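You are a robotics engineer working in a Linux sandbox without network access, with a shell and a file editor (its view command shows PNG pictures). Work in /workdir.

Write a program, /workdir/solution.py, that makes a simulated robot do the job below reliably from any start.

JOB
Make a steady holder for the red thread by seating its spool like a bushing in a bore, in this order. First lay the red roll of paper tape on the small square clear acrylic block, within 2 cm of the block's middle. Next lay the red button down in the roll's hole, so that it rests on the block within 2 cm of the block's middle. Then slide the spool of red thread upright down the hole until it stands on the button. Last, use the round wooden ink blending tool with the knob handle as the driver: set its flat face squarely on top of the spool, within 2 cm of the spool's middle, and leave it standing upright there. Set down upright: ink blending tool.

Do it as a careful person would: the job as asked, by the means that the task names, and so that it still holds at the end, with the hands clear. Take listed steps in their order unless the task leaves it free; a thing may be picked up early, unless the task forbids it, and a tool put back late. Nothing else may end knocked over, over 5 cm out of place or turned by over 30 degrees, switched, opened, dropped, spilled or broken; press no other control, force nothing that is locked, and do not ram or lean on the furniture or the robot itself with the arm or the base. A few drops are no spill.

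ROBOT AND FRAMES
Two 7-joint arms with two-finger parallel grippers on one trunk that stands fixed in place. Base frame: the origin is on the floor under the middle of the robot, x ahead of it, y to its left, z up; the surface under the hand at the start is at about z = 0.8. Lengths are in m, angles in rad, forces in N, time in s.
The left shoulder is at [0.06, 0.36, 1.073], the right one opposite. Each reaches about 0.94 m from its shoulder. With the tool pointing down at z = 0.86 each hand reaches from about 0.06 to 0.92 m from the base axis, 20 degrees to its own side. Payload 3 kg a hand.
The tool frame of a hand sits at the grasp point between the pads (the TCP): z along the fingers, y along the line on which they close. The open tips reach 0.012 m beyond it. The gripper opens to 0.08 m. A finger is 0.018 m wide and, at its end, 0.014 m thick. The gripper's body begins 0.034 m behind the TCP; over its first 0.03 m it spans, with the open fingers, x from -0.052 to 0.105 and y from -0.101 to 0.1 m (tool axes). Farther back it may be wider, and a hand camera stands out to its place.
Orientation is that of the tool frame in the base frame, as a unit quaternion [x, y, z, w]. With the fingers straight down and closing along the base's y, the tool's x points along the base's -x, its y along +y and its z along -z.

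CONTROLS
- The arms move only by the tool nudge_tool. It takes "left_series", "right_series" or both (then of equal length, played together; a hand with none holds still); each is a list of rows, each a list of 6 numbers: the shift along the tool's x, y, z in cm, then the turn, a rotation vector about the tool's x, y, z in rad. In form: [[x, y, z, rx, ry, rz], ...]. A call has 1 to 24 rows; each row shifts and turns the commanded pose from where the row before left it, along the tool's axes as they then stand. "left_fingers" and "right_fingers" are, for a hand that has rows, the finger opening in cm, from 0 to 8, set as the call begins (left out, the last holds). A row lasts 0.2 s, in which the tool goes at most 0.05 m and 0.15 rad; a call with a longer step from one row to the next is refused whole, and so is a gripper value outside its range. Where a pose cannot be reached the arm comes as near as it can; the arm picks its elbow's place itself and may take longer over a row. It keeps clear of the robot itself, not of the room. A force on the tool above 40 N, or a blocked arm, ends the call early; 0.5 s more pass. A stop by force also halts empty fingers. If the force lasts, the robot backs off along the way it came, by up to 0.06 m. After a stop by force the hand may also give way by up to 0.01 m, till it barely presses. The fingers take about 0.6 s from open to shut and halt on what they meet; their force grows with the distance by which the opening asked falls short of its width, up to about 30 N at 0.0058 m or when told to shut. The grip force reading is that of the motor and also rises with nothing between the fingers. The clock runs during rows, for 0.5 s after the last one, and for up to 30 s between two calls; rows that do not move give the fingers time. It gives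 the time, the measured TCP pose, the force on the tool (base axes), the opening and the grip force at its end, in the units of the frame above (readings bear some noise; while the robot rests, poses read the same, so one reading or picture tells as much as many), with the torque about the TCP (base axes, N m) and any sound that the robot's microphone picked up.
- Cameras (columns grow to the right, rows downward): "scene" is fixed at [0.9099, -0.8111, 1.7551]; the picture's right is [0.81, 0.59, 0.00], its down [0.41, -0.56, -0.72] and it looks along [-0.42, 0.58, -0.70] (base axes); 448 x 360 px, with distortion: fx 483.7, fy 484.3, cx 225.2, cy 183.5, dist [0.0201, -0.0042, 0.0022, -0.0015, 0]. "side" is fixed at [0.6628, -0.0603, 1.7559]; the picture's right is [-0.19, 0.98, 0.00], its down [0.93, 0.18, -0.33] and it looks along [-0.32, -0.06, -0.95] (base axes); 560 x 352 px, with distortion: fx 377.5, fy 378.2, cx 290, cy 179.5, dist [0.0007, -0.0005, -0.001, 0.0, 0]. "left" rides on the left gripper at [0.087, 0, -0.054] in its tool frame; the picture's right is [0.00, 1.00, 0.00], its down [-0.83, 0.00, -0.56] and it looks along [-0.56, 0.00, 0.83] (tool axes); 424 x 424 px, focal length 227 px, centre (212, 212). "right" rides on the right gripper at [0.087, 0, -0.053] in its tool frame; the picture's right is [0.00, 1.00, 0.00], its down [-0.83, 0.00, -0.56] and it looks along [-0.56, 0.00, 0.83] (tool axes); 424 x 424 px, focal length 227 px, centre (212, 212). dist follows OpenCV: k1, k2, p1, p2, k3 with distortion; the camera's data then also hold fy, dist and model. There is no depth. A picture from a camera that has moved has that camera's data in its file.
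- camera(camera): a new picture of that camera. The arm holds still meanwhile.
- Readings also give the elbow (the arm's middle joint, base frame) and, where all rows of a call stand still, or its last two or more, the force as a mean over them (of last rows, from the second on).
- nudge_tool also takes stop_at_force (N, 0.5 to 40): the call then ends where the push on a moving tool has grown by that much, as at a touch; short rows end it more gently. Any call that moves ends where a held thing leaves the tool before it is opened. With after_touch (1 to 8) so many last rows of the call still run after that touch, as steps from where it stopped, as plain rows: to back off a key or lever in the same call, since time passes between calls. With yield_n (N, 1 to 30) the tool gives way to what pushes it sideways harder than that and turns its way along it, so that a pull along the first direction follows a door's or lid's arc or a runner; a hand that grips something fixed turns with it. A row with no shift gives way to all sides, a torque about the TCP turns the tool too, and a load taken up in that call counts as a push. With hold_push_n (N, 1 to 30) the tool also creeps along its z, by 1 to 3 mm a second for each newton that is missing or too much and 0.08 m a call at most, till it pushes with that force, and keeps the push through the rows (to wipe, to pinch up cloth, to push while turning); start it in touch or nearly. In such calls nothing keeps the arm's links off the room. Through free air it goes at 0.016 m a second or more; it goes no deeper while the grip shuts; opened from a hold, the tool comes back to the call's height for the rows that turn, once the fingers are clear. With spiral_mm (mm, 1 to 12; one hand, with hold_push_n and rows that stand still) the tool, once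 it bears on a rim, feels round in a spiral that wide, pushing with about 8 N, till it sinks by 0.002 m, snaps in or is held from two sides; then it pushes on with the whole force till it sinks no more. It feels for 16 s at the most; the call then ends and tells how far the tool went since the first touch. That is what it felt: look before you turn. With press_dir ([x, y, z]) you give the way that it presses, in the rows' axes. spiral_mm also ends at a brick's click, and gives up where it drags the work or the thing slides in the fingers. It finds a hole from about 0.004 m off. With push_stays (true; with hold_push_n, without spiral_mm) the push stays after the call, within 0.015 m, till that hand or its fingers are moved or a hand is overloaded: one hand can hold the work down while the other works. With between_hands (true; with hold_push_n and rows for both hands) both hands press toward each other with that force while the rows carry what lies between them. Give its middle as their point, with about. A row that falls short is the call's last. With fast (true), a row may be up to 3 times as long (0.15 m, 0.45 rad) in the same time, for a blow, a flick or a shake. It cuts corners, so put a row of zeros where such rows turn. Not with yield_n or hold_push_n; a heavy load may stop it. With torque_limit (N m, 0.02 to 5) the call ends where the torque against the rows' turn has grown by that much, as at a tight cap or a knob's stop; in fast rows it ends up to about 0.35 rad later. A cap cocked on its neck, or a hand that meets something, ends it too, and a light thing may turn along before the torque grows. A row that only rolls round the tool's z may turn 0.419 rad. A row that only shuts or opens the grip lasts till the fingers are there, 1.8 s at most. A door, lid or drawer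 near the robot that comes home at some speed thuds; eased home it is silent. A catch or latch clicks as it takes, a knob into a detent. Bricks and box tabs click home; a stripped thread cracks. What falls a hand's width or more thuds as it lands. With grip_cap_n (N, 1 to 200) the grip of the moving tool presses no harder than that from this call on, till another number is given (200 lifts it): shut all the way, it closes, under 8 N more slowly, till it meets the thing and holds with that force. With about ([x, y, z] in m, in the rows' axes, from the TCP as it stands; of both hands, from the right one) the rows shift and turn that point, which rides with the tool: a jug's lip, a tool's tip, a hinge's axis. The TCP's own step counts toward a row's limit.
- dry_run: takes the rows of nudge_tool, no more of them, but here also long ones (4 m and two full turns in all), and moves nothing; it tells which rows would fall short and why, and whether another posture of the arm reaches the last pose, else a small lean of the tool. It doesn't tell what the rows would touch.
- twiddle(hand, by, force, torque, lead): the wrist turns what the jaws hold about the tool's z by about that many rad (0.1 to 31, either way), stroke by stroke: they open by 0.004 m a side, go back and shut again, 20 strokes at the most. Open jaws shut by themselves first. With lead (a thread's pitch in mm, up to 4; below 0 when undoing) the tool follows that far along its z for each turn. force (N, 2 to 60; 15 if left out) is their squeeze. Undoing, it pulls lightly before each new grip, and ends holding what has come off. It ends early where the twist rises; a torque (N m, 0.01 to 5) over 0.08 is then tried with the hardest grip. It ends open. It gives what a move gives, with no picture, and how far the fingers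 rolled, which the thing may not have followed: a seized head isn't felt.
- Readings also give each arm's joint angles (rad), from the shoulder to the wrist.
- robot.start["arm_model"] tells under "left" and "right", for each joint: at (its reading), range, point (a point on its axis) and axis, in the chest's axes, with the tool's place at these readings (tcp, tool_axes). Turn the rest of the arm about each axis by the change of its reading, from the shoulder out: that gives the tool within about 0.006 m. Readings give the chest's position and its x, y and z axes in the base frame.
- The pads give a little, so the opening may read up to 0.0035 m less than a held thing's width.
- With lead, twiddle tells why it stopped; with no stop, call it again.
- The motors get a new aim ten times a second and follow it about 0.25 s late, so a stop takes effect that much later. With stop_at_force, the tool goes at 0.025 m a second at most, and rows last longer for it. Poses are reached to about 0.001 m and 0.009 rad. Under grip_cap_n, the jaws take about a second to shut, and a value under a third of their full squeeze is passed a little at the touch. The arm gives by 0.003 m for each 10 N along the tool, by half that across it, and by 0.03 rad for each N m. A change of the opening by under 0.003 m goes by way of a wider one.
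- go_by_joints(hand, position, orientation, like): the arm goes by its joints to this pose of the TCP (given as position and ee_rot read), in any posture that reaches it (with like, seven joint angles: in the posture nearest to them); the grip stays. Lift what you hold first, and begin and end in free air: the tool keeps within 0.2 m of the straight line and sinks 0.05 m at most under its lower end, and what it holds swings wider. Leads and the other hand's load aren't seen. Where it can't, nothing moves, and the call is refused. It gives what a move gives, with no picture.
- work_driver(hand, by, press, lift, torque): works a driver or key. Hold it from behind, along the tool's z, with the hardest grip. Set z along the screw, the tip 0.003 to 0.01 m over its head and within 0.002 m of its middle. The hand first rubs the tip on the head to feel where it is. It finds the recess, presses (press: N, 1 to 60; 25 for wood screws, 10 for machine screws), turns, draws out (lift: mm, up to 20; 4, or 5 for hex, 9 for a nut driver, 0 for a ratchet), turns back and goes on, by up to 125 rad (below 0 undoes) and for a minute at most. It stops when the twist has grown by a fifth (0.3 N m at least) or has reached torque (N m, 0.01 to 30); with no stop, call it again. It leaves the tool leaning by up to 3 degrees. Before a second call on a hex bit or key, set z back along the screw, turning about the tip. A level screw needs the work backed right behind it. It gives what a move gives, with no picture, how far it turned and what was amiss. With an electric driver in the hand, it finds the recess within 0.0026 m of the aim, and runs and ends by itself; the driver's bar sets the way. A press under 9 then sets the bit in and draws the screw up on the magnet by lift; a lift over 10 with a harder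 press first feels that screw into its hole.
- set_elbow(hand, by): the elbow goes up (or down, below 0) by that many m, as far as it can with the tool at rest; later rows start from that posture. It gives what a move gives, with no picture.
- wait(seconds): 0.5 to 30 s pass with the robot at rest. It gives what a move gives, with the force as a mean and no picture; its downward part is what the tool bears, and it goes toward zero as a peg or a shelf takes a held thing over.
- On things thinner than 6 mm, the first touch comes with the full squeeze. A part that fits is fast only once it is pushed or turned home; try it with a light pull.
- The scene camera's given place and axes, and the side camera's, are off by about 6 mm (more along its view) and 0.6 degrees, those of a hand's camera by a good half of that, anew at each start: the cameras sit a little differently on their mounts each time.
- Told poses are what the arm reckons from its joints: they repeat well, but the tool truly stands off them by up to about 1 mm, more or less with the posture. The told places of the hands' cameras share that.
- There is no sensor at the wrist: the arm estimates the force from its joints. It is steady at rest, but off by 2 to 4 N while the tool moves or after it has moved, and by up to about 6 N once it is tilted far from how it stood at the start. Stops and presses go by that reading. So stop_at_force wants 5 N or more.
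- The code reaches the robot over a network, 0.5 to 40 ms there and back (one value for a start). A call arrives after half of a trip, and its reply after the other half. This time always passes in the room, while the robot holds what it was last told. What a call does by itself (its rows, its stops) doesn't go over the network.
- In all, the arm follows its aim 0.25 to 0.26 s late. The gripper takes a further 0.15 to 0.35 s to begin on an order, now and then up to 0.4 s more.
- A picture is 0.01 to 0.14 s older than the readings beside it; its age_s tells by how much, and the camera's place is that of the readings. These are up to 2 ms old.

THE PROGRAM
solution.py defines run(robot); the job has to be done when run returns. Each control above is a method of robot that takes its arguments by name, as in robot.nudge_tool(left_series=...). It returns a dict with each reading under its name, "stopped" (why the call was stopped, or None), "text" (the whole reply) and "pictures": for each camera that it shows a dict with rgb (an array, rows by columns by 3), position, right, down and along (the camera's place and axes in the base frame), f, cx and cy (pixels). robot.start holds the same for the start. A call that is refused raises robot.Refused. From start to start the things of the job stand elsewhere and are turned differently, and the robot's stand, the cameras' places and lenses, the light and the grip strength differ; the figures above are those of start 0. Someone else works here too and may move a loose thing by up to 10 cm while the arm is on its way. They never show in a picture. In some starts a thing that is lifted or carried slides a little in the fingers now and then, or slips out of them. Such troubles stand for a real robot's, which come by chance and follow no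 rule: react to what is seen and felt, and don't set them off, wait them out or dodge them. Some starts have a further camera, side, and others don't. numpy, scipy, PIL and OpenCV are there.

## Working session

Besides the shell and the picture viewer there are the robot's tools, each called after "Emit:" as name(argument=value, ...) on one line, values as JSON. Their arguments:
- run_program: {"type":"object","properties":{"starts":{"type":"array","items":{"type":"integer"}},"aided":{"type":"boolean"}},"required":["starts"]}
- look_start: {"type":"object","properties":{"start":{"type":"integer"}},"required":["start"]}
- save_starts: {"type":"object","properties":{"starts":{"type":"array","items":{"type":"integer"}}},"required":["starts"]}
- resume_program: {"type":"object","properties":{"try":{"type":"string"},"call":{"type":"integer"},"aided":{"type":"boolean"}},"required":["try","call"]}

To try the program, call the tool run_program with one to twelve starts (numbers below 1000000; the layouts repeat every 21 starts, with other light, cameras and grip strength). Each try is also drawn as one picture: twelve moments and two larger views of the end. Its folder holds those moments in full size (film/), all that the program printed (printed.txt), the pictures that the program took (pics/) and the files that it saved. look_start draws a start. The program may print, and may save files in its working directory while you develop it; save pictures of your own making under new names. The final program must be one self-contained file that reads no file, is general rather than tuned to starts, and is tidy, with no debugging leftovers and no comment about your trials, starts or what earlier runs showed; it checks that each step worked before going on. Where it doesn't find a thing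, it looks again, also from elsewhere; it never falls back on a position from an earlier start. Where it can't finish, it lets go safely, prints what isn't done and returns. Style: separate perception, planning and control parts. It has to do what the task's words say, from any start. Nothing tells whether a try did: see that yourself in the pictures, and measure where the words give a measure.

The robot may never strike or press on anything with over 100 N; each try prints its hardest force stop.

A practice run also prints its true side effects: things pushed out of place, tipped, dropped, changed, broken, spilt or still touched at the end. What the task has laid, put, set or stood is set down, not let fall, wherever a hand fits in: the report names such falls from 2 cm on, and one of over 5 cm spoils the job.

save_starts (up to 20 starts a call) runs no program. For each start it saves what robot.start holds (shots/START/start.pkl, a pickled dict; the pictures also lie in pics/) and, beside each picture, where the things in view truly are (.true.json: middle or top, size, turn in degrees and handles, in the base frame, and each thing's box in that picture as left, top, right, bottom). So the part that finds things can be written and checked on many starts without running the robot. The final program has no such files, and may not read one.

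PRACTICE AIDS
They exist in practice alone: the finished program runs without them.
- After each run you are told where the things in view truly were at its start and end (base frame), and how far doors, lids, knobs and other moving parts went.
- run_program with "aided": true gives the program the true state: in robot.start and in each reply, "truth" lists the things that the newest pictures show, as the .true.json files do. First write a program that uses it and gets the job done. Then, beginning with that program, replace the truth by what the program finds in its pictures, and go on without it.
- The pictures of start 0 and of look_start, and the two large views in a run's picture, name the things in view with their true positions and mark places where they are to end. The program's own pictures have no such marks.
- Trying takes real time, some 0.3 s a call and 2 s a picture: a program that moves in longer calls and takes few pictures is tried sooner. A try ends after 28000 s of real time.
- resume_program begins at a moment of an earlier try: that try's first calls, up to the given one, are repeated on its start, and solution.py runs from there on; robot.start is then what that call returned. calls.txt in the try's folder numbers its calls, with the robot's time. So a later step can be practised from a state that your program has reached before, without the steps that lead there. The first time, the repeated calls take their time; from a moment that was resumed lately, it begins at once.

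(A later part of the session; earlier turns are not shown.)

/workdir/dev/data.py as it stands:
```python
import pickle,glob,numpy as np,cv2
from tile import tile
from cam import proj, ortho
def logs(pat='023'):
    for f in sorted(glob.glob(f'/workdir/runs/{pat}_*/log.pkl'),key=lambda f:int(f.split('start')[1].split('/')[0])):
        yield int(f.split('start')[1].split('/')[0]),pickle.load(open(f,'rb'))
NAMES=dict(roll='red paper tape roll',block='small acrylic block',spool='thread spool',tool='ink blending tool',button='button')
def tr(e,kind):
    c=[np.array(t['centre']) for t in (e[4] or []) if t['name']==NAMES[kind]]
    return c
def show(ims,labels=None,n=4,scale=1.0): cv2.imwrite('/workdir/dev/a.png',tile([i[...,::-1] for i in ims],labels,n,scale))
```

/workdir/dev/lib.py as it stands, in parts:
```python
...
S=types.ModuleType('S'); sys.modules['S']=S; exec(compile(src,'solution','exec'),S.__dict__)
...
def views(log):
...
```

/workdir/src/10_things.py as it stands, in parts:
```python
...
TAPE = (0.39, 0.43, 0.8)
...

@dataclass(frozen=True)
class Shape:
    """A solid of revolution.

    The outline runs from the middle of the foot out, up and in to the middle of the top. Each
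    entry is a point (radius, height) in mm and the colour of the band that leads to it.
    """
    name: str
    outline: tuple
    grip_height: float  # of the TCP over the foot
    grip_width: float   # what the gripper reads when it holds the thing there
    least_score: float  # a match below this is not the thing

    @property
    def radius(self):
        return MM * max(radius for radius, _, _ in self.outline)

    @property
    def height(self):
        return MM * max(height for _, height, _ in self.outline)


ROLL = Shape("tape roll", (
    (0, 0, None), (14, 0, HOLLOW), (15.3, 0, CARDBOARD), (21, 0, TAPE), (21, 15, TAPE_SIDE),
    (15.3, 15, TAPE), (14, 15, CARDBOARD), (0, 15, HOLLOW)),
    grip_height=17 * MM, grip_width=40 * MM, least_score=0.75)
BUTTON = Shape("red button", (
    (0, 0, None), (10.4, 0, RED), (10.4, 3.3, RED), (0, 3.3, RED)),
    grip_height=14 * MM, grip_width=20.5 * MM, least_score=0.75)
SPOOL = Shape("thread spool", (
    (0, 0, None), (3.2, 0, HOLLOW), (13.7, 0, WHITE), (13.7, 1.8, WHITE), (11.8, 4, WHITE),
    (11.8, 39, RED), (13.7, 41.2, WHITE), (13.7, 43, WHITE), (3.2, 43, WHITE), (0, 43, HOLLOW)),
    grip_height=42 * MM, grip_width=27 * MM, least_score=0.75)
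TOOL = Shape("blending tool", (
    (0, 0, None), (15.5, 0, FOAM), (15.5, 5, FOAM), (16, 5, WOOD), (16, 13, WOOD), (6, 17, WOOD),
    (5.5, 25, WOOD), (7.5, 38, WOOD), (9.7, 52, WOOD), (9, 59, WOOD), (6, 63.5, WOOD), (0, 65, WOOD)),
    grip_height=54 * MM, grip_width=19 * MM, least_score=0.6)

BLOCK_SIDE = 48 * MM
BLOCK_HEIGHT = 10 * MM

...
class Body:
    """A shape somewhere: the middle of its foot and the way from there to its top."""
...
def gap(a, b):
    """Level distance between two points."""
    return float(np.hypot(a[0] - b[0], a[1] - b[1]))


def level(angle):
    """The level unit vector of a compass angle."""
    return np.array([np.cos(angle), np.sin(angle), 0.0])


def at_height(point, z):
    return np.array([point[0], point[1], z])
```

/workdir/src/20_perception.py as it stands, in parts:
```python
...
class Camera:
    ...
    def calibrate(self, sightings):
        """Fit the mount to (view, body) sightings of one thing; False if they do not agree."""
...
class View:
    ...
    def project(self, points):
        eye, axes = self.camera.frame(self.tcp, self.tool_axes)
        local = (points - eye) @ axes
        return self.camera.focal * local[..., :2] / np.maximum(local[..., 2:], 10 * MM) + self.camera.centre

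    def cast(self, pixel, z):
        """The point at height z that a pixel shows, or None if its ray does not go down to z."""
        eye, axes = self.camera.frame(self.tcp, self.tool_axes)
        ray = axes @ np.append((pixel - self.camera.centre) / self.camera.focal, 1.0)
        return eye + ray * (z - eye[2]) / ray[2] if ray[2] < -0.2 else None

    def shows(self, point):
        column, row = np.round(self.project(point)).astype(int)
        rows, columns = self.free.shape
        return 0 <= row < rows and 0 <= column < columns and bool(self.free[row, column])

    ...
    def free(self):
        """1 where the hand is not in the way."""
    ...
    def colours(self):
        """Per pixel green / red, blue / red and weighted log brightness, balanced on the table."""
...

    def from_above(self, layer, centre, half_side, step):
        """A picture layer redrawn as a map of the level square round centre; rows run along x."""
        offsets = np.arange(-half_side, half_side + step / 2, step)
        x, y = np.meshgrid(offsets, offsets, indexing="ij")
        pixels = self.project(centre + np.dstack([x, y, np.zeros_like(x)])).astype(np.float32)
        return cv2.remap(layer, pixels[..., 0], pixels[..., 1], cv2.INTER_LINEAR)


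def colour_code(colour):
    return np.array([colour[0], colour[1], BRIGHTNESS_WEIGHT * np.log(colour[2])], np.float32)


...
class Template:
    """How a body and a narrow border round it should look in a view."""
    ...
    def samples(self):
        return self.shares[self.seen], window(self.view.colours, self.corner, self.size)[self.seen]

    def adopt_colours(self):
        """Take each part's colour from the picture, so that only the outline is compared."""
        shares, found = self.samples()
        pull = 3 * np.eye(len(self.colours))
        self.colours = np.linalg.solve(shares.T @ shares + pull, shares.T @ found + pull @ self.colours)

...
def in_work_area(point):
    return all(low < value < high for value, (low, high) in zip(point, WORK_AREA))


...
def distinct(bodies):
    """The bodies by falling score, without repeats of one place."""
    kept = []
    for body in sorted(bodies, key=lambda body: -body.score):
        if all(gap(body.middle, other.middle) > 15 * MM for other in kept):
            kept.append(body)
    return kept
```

View /workdir/dev/a.png

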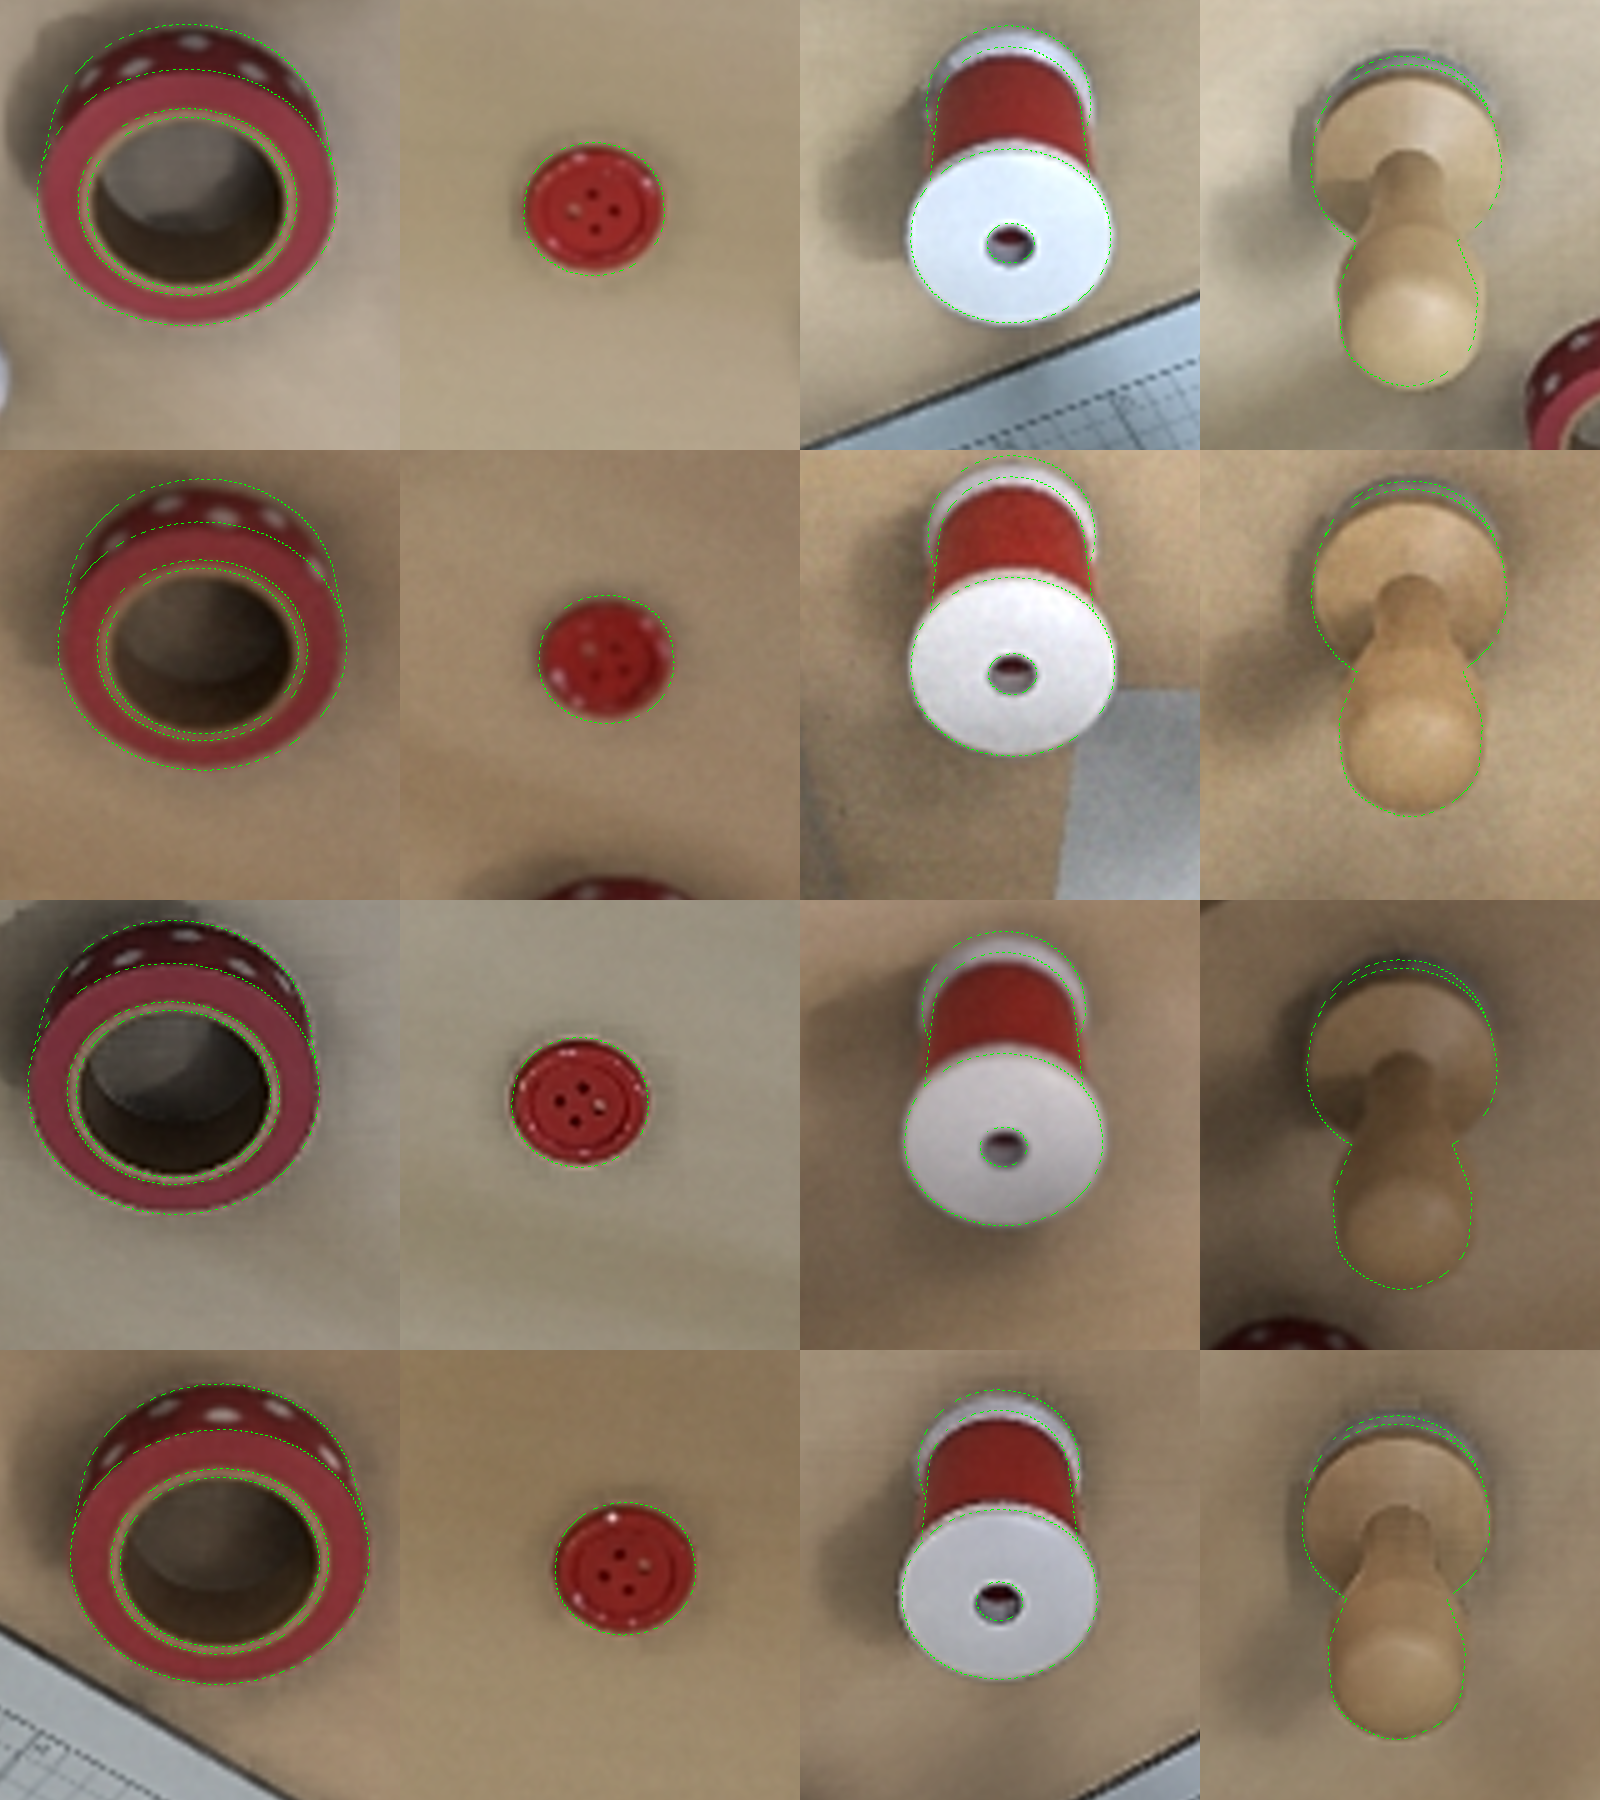

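```bash
cd /workdir/dev; cat > t4.py <<'E'
from lib import *
import sys
from dataclasses import replace
W,R_,H_,F,WD=S.WHITE,S.RED,S.HOLLOW,S.FOAM,S.WOOD
def spool(p):
    rf,t,rc,hc,rt=p
    return replace(S.SPOOL,outline=((0,0,None),(3.2,0,H_),(rf,0,W),(rf,t,W),(rc,hc,W),(rt,21.5,R_),(rc,43-hc,R_),(rf,43-t,W),(rf,43,W),(3.2,43,W),(0,43,H_)))
def tool(p):
    rf,hf,rw,hw,r1,r2,h2,r3,h3,r4=p
    return replace(S.TOOL,outline=((0,0,None),(rf,0,F),(rf,hf,F),(rw,hf,WD),(rw,hw,WD),(6,hw+3,WD),(r1,27,WD),(r2,h2,WD),(r3,h3,WD),(r4,62,WD),(3,65,WD),(0,65,WD)))
def roll(p):
    ro,rc,ri=p
    return replace(S.ROLL,outline=((0,0,None),(ri,0,H_),(rc,0,S.CARDBOARD),(ro,0,S.TAPE),(ro,15,S.TAPE_SIDE),(rc,15,S.TAPE),(ri,15,S.CARDBOARD),(0,15,H_)))
def button(p):
    r,h=p
    return replace(S.BUTTON,outline=((0,0,None),(r,0,R_),(r,h,R_),(0,h,R_)))
P=dict(spool=[13.7,1.8,11.8,5.5,11.8],tool=[15.5,8,16,14,5.5,7.5,40,9.9,52,7.5],roll=[21,15.3,14],button=[10.4,3.3])
MK=dict(spool=spool,tool=tool,roll=roll,button=button)
DATA=[]
for s,log in logs():
    if s in(2,5,6,9,10): continue
    V,cams=views(log)
    for c in cams.values(): c.calibrated=True
    DATA.append((s,log,V,cams))
def items(log,V,k,cam):
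    out=[]
    for e,v in zip(log,V):
        if e[1]!=cam or not(e[0].startswith(k) or e[0][0]=='S'): continue
        T=tr(e,k)
        if k=='button': T=[c for c in T if v.shows(c) and v.colours[tuple(np.round(v.project(c))[::-1].astype(int))][0]<0.6]
        if not T: continue
        b=S.fit(v,S.Body(MK[k](P[k]),S.at_height(T[0],0.8)),reach=12 if e[0][0]!='S' else 6)
        t=S.Template(v,b)
        if b.score>0.6 and t.seen.sum()>0.97*t.mask.sum(): out.append((v,b,e[0]))
    return out
def like(v,b,sh):
    t=S.Template(v,replace(b,shape=sh)); t.adopt_colours(); sh_,f=t.samples()
    return np.mean((sh_@t.colours-f)**2)/np.mean((f-f.mean(0))**2)
for rnd in range(3):
    I={k:[] for k in P}
    for s,log,V,cams in DATA:
        for k,k2,cam in (('roll','button','right'),('spool','tool','left')):
            it=items(log,V,k,cam); cams[cam].SIGHTING_DOUBT=0.3; ok=cams[cam].calibrate([(v,b) for v,b,_ in it])
            if rnd==2: print(s,cam,len(it),ok,cams[cam].error*1000)
            I[k]+=[x for x in items(log,V,k,cam) if x[2] not in('S2',k+'2',k+'3')]; I[k2]+=items(log,V,k2,cam)
    for k in P:
        cost=lambda p:np.mean([like(v,b,MK[k](p)) for v,b,_ in I[k]])
        p=list(P[k]); c=cost(p)
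        for i in range(len(p)):
            for st in ([2,1,.4] if p[i]>30 else [.8,.3,.15]):
                for sg in(1,-1):
                    q=list(p); q[i]+=sg*st; cq=cost(q)
                    if cq<c: p,c=q,cq; break
        P[k]=p; print(rnd,k,len(I[k]),np.array(p),round(c,4),flush=True)
for k in P:
    C={}
    for v,b,_ in I[k]:
        t=S.Template(v,replace(b,shape=MK[k](P[k]))); n=t.colours.copy(); t.adopt_colours()
        for a,c in zip(n,t.colours): C.setdefault(tuple(a[:2].round(2).tolist()),[]).append([c[0],c[1],np.exp((c[2]-t.colours[-1][2])/.1)])
    print(k,{a:np.median(c,0).round(2).tolist() for a,c in C.items()})
E
time python3 t4.py
```

```text
0 spool 19 [14.2   2.6  11.    6.6  12.45] 0.0542
0 tool 24 [15.95  8.35 15.7  13.7   5.95  8.75 39.6  10.55 52.4   8.  ] 0.2986
0 roll 17 [20.85 15.6  12.75] 0.1394
0 button 22 [9.9 3. ] 0.0407
1 spool 19 [14.05  3.1  11.15  7.1  12.45] 0.0469
1 tool 24 [16.1   9.   15.85 13.35  4.7   8.45 39.6  10.55 50.8   8.15] 0.2952
1 roll 17 [20.7 15.6 11.5] 0.1358
1 button 22 [10.05  2.55] 0.0393
1 right 6 True [-2.58  1.43  1.07 -8.67 -5.15 -3.27]
1 left 7 True [-3.01 -1.62  0.18 -2.4   3.32  1.98]
3 right 7 True [ 3.57 -0.52 -6.87  3.65 -7.85  2.4 ]
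3 left 5 True [-4.34 -1.56  0.97 -2.54 -4.08 -3.73]
4 right 6 True [ 1.2  -3.43 -4.53 -4.67  1.38 -2.03]
4 left 7 True [-5.07  1.65  4.12 -1.07  6.87 -8.77]
7 right 5 True [-0.37  2.64 -2.75  2.12 -7.33  6.68]
7 left 7 True [-0.8  -0.91 -1.16  1.23  0.05  0.31]
8 right 7 True [-1.85 -3.83  3.82 -0.83 -2.9  -4.7 ]
8 left 7 True [-0.03  1.03 -3.33  1.33  4.94  3.06]
2 spool 19 [13.9   3.45 11.3   7.55 12.3 ] 0.0436
2 tool 24 [16.25  9.35 15.85 13.35  4.55  8.15 39.2  10.55 50.4   8.15] 0.2942
2 roll 17 [20.7 15.6 10.4] 0.1348
2 button 22 [10.05  2.4 ] 0.0382
spool {(1.0099999904632568, 1.0399999618530273): [0.98, 0.98, 1.35], (0.30000001192092896, 0.25999999046325684): [0.35, 0.28, 0.81], (0.8199999928474426, 0.6499999761581421): [0.84, 0.85, 0.6], (0.8700000047683716, 0.699999988079071): [0.86, 0.69, 1.0]}
tool {(0.9200000166893005, 0.8199999928474426): [0.91, 0.81, 0.63], (0.800000011920929, 0.550000011920929): [0.81, 0.59, 1.02], (0.8700000047683716, 0.699999988079071): [0.88, 0.72, 1.0]}
roll {(0.41999998688697815, 0.41999998688697815): [0.5, 0.46, 0.64], (0.38999998569488525, 0.4300000071525574): [0.41, 0.44, 1.11], (0.7200000286102295, 0.550000011920929): [0.77, 0.58, 0.69], (0.8199999928474426, 0.6499999761581421): [0.84, 0.67, 0.47], (0.8700000047683716, 0.699999988079071): [0.87, 0.72, 1.0]}
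button {(0.30000001192092896, 0.25999999046325684): [0.34, 0.31, 0.83], (0.8700000047683716, 0.699999988079071): [0.87, 0.72, 1.0]}
real	0m21.832s
user	0m21.825s
sys	0m1.037s
```

```bash
cd /workdir/src; python3 - <<'E'
import re
s=open('10_things.py').read()
a=s.index('ROLL = Shape'); b=s.index('BLOCK_SIDE')
s=s[:a]+'''ROLL = Shape("tape roll", (
    (0, 0, None), (13.5, 0, HOLLOW), (15.4, 0, CARDBOARD), (20.8, 0, TAPE), (20.8, 15, TAPE_SIDE),
    (15.4, 15, TAPE), (13.5, 15, CARDBOARD), (0, 15, HOLLOW)),
    grip_height=18 * MM, grip_width=40 * MM, least_score=0.72)
BUTTON = Shape("red button", (
    (0, 0, None), (10.2, 0, RED), (10.2, 3, RED), (0, 3, RED)),
    grip_height=13.8 * MM, grip_width=20.5 * MM, least_score=0.72)
SPOOL = Shape("thread spool", (
    (0, 0, None), (3.2, 0, HOLLOW), (13.9, 0, WHITE), (13.9, 2.8, WHITE), (11.3, 7.2, WHITE),
    (12.3, 21.5, RED), (11.3, 35.8, RED), (13.9, 40.2, WHITE), (13.9, 43, WHITE), (3.2, 43, WHITE),
    (0, 43, HOLLOW)),
    grip_height=42 * MM, grip_width=27 * MM, least_score=0.72)
TOOL = Shape("blending tool", (
    (0, 0, None), (16, 0, FOAM), (16, 9, FOAM), (16, 13.5, WOOD), (6, 16.5, WOOD), (4.8, 27, WOOD),
    (8.2, 39.5, WOOD), (10.3, 50.5, WOOD), (8.1, 61.5, WOOD), (3, 65, WOOD), (0, 65, WOOD)),
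    grip_height=54 * MM, grip_width=19 * MM, least_score=0.6)

'''+s[b:]
a=s.index('TAPE = '); b=s.index('\n\n@dataclass')
s=s[:a]+'''TAPE = (0.41, 0.44, 1.05)
TAPE_SIDE = (0.48, 0.45, 0.62)
CARDBOARD = (0.76, 0.58, 0.8)
HOLLOW = (0.84, 0.68, 0.48)
RED = (0.33, 0.28, 0.8)
WHITE = (0.99, 0.99, 1.3)
WOOD = (0.80, 0.57, 1.0)
FOAM = (0.91, 0.81, 0.6)
'''+s[b:]
open('10_things.py','w').write(s)
s=open('20_perception.py').read()
a=s.index('    def from_above'); b=s.index('def colour_code')
s=s[:a]+'''    def from_above(self, layer, points):
        """A picture layer looked up at a grid of points; beyond the picture it is zero."""
        pixels = self.project(points).astype(np.float32)
        return cv2.remap(layer, pixels[..., 0], pixels[..., 1], cv2.INTER_LINEAR)


def level_grid(centre, half_side, step, turn=0.0):
    """Points of a level square round centre; rows advance along the compass angle turn."""
    offsets = step * np.arange(-round(half_side / step), round(half_side / step) + 1)
    return centre + offsets[:, None, None] * level(turn) + offsets[None, :, None] * level(turn + np.pi / 2)


'''+s[b:]
s+='''

@dataclass(frozen=True)
class Block:
    """The clear block: the middle of its top face and how well it matched."""
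    middle: np.ndarray
    score: float


def block_scores(view, points, step):
    """For each point of a level grid, how clearly a square of the block's size dims the ground there."""
    light = np.log(view.from_above(view.rgb.astype(np.float32).mean(axis=2), points) + 4)
    light = cv2.morphologyEx(light, cv2.MORPH_CLOSE, np.ones((round(7 * MM / step),) * 2))
    layers = np.dstack([light, view.from_above(view.colours, points)[..., :2],
                        view.from_above(view.free.astype(np.float32), points)])
    inner, outer, third = (round(length / step) for length in
                           (BLOCK_SIDE / 2 - 3 * MM, BLOCK_SIDE / 2 + 6 * MM, BLOCK_SIDE / 3))
    total = np.zeros(light.shape, np.float32)
    for axis in (0, 1):
        strips = cv2.blur(layers, (third | 1, 3) if axis == 0 else (3, third | 1))
        for side in (-1, 1):
            inside, outside = (np.roll(strips, side * distance, axis) for distance in (inner, outer))
            dimming = outside[..., 0] - inside[..., 0]
            tint = np.abs(outside[..., 1:3] - inside[..., 1:3]).max(axis=2)
            edge = np.minimum(dimming / 0.18, np.minimum((0.9 - dimming) / 0.3, (0.2 - tint) / 0.08)).clip(-0.5, 1)
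            edge *= np.minimum(inside[..., 3], outside[..., 3]) > 0.99
            total += sum(np.roll(edge, along, 1 - axis) for along in (-third, 0, third))
    total[:outer], total[-outer:], total[:, :outer], total[:, -outer:] = 0, 0, 0, 0
    return cv2.GaussianBlur(total / 12, (0, 0), 1.0)


def search_blocks(view, centre, half_side, step=1.5 * MM):
    """Wherever round centre the clear block seems to lie, the best match first."""
    found = []
    for turn in np.radians(np.arange(0, 90, 7.5)):
        points = level_grid(at_height(centre, TABLE_Z + BLOCK_HEIGHT / 2), half_side + BLOCK_SIDE, step, turn)
        scores = block_scores(view, points, step)
        peaks = (scores >= cv2.dilate(scores, np.ones((15, 15)))) & (scores > 0.35)
        found += [Block(point, float(score)) for point, score in zip(points[peaks], scores[peaks])
                  if in_work_area(point) and gap(point, centre) <= half_side]
    return distinct(found)
'''
open('20_perception.py','w').write(s)
E
cd ../dev; cat > t5.py <<'E'
from lib import *
import time
for s,log in logs():
    V,cams=views(log); out=[]
    c=[tr(e,'block') for e in log if tr(e,'block')][0][0]
    t=time.time()
    for e,v in zip(log,V):
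        if e[0] in('S1','block0','block1','block2','block3','block5'):
            f=S.search_blocks(v,v.cast(np.array([212,212]),0.8),0.4 if e[0][0]=='S' else 0.2,2.0e-3 if e[0][0]=='S' else 1.5e-3)
            good=[b for b in f if S.gap(b.middle,c)<0.015]; bad=[b for b in f if S.gap(b.middle,c)>0.03]
            out.append(f"{e[0][-2:]}{e[1][0]}:{'%.2f(%d,%d)'%(good[0].score,*((good[0].middle-c)[:2]*1000)) if good else ('MISS' if v.shows(c) else '-')}/{'%.2f'%bad[0].score if bad else '-'}")
    print(s,*out,'%.1fs'%(time.time()-t))
E
python3 t5.py
```

```text
1 S1l:-/0.82 S1r:0.48(-1,-7)/0.61 k0r:0.99(0,-6)/0.39 k1r:0.98(0,-7)/0.43 k2r:0.88(5,-8)/0.36 k3r:0.96(3,0)/0.37 k5l:1.00(1,0)/0.68 5.0s
2 S1l:0.43(-4,1)/0.85 S1r:0.99(6,0)/0.69 k0r:0.99(1,-6)/0.60 k1r:0.98(0,-6)/0.41 k2r:0.95(3,-5)/- k3r:0.96(2,-1)/0.44 k5l:0.98(0,0)/0.65 5.2s
3 S1l:-/0.63 S1r:-/0.69 k0r:0.99(-1,0)/0.49 k1r:0.99(-2,-2)/0.45 k2r:0.85(0,-7)/0.44 k3r:0.96(2,-4)/- k5l:1.00(0,0)/0.68 5.5s
4 S1l:-/0.71 S1r:0.39(2,-1)/0.58 k0r:0.99(0,0)/0.39 k1r:0.99(0,0)/0.43 k2r:0.82(0,-7)/- k3r:0.97(3,-5)/0.38 k5l:0.99(0,-2)/0.72 5.6s
5 S1l:0.81(2,4)/0.62 S1r:0.86(5,4)/0.72 k0r:0.98(2,3)/0.40 k1r:0.95(2,1)/0.44 k2r:0.85(-1,-5)/0.58 k3r:0.94(1,-7)/0.70 k5l:1.00(1,0)/0.67 5.2s
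6 S1l:0.78(2,2)/0.60 S1r:0.82(0,7)/0.61 k0r:0.99(-1,1)/0.50 k1r:0.99(-2,0)/0.55 k2r:0.97(0,-5)/0.42 k3r:0.99(4,-2)/- k5l:1.00(0,-2)/0.70 5.1s
7 S1l:0.49(7,11)/0.82 S1r:-/0.64 k0r:0.99(-5,-6)/0.51 k1r:0.98(-7,-6)/0.41 k2r:0.97(0,-7)/0.37 k3r:0.41(0,-2)/0.38 k5l:0.73(-2,5)/0.35 5.5s
8 S1l:0.78(5,0)/0.65 S1r:0.77(0,7)/0.75 k0r:0.95(0,0)/0.70 k1r:0.88(-1,1)/0.43 k2r:0.82(0,-7)/0.78 k3r:0.96(1,-4)/0.77 k5l:1.00(2,-2)/0.67 5.7s
9 S1l:0.88(8,7)/0.85 S1r:0.83(4,0)/0.60 k0r:0.99(1,-5)/0.38 k1r:0.99(0,-5)/0.49 k2r:0.83(4,-5)/- k3r:0.97(2,0)/0.73 k5l:0.99(3,0)/0.68 5.6s
10 S1l:0.75(6,6)/0.60 S1r:0.78(4,-2)/0.70 k0r:0.95(4,-2)/0.48 k1r:0.85(3,-1)/0.45 k2r:0.85(3,-3)/0.38 k3r:0.91(-1,0)/- k5l:0.99(2,0)/0.70 5.4s
```

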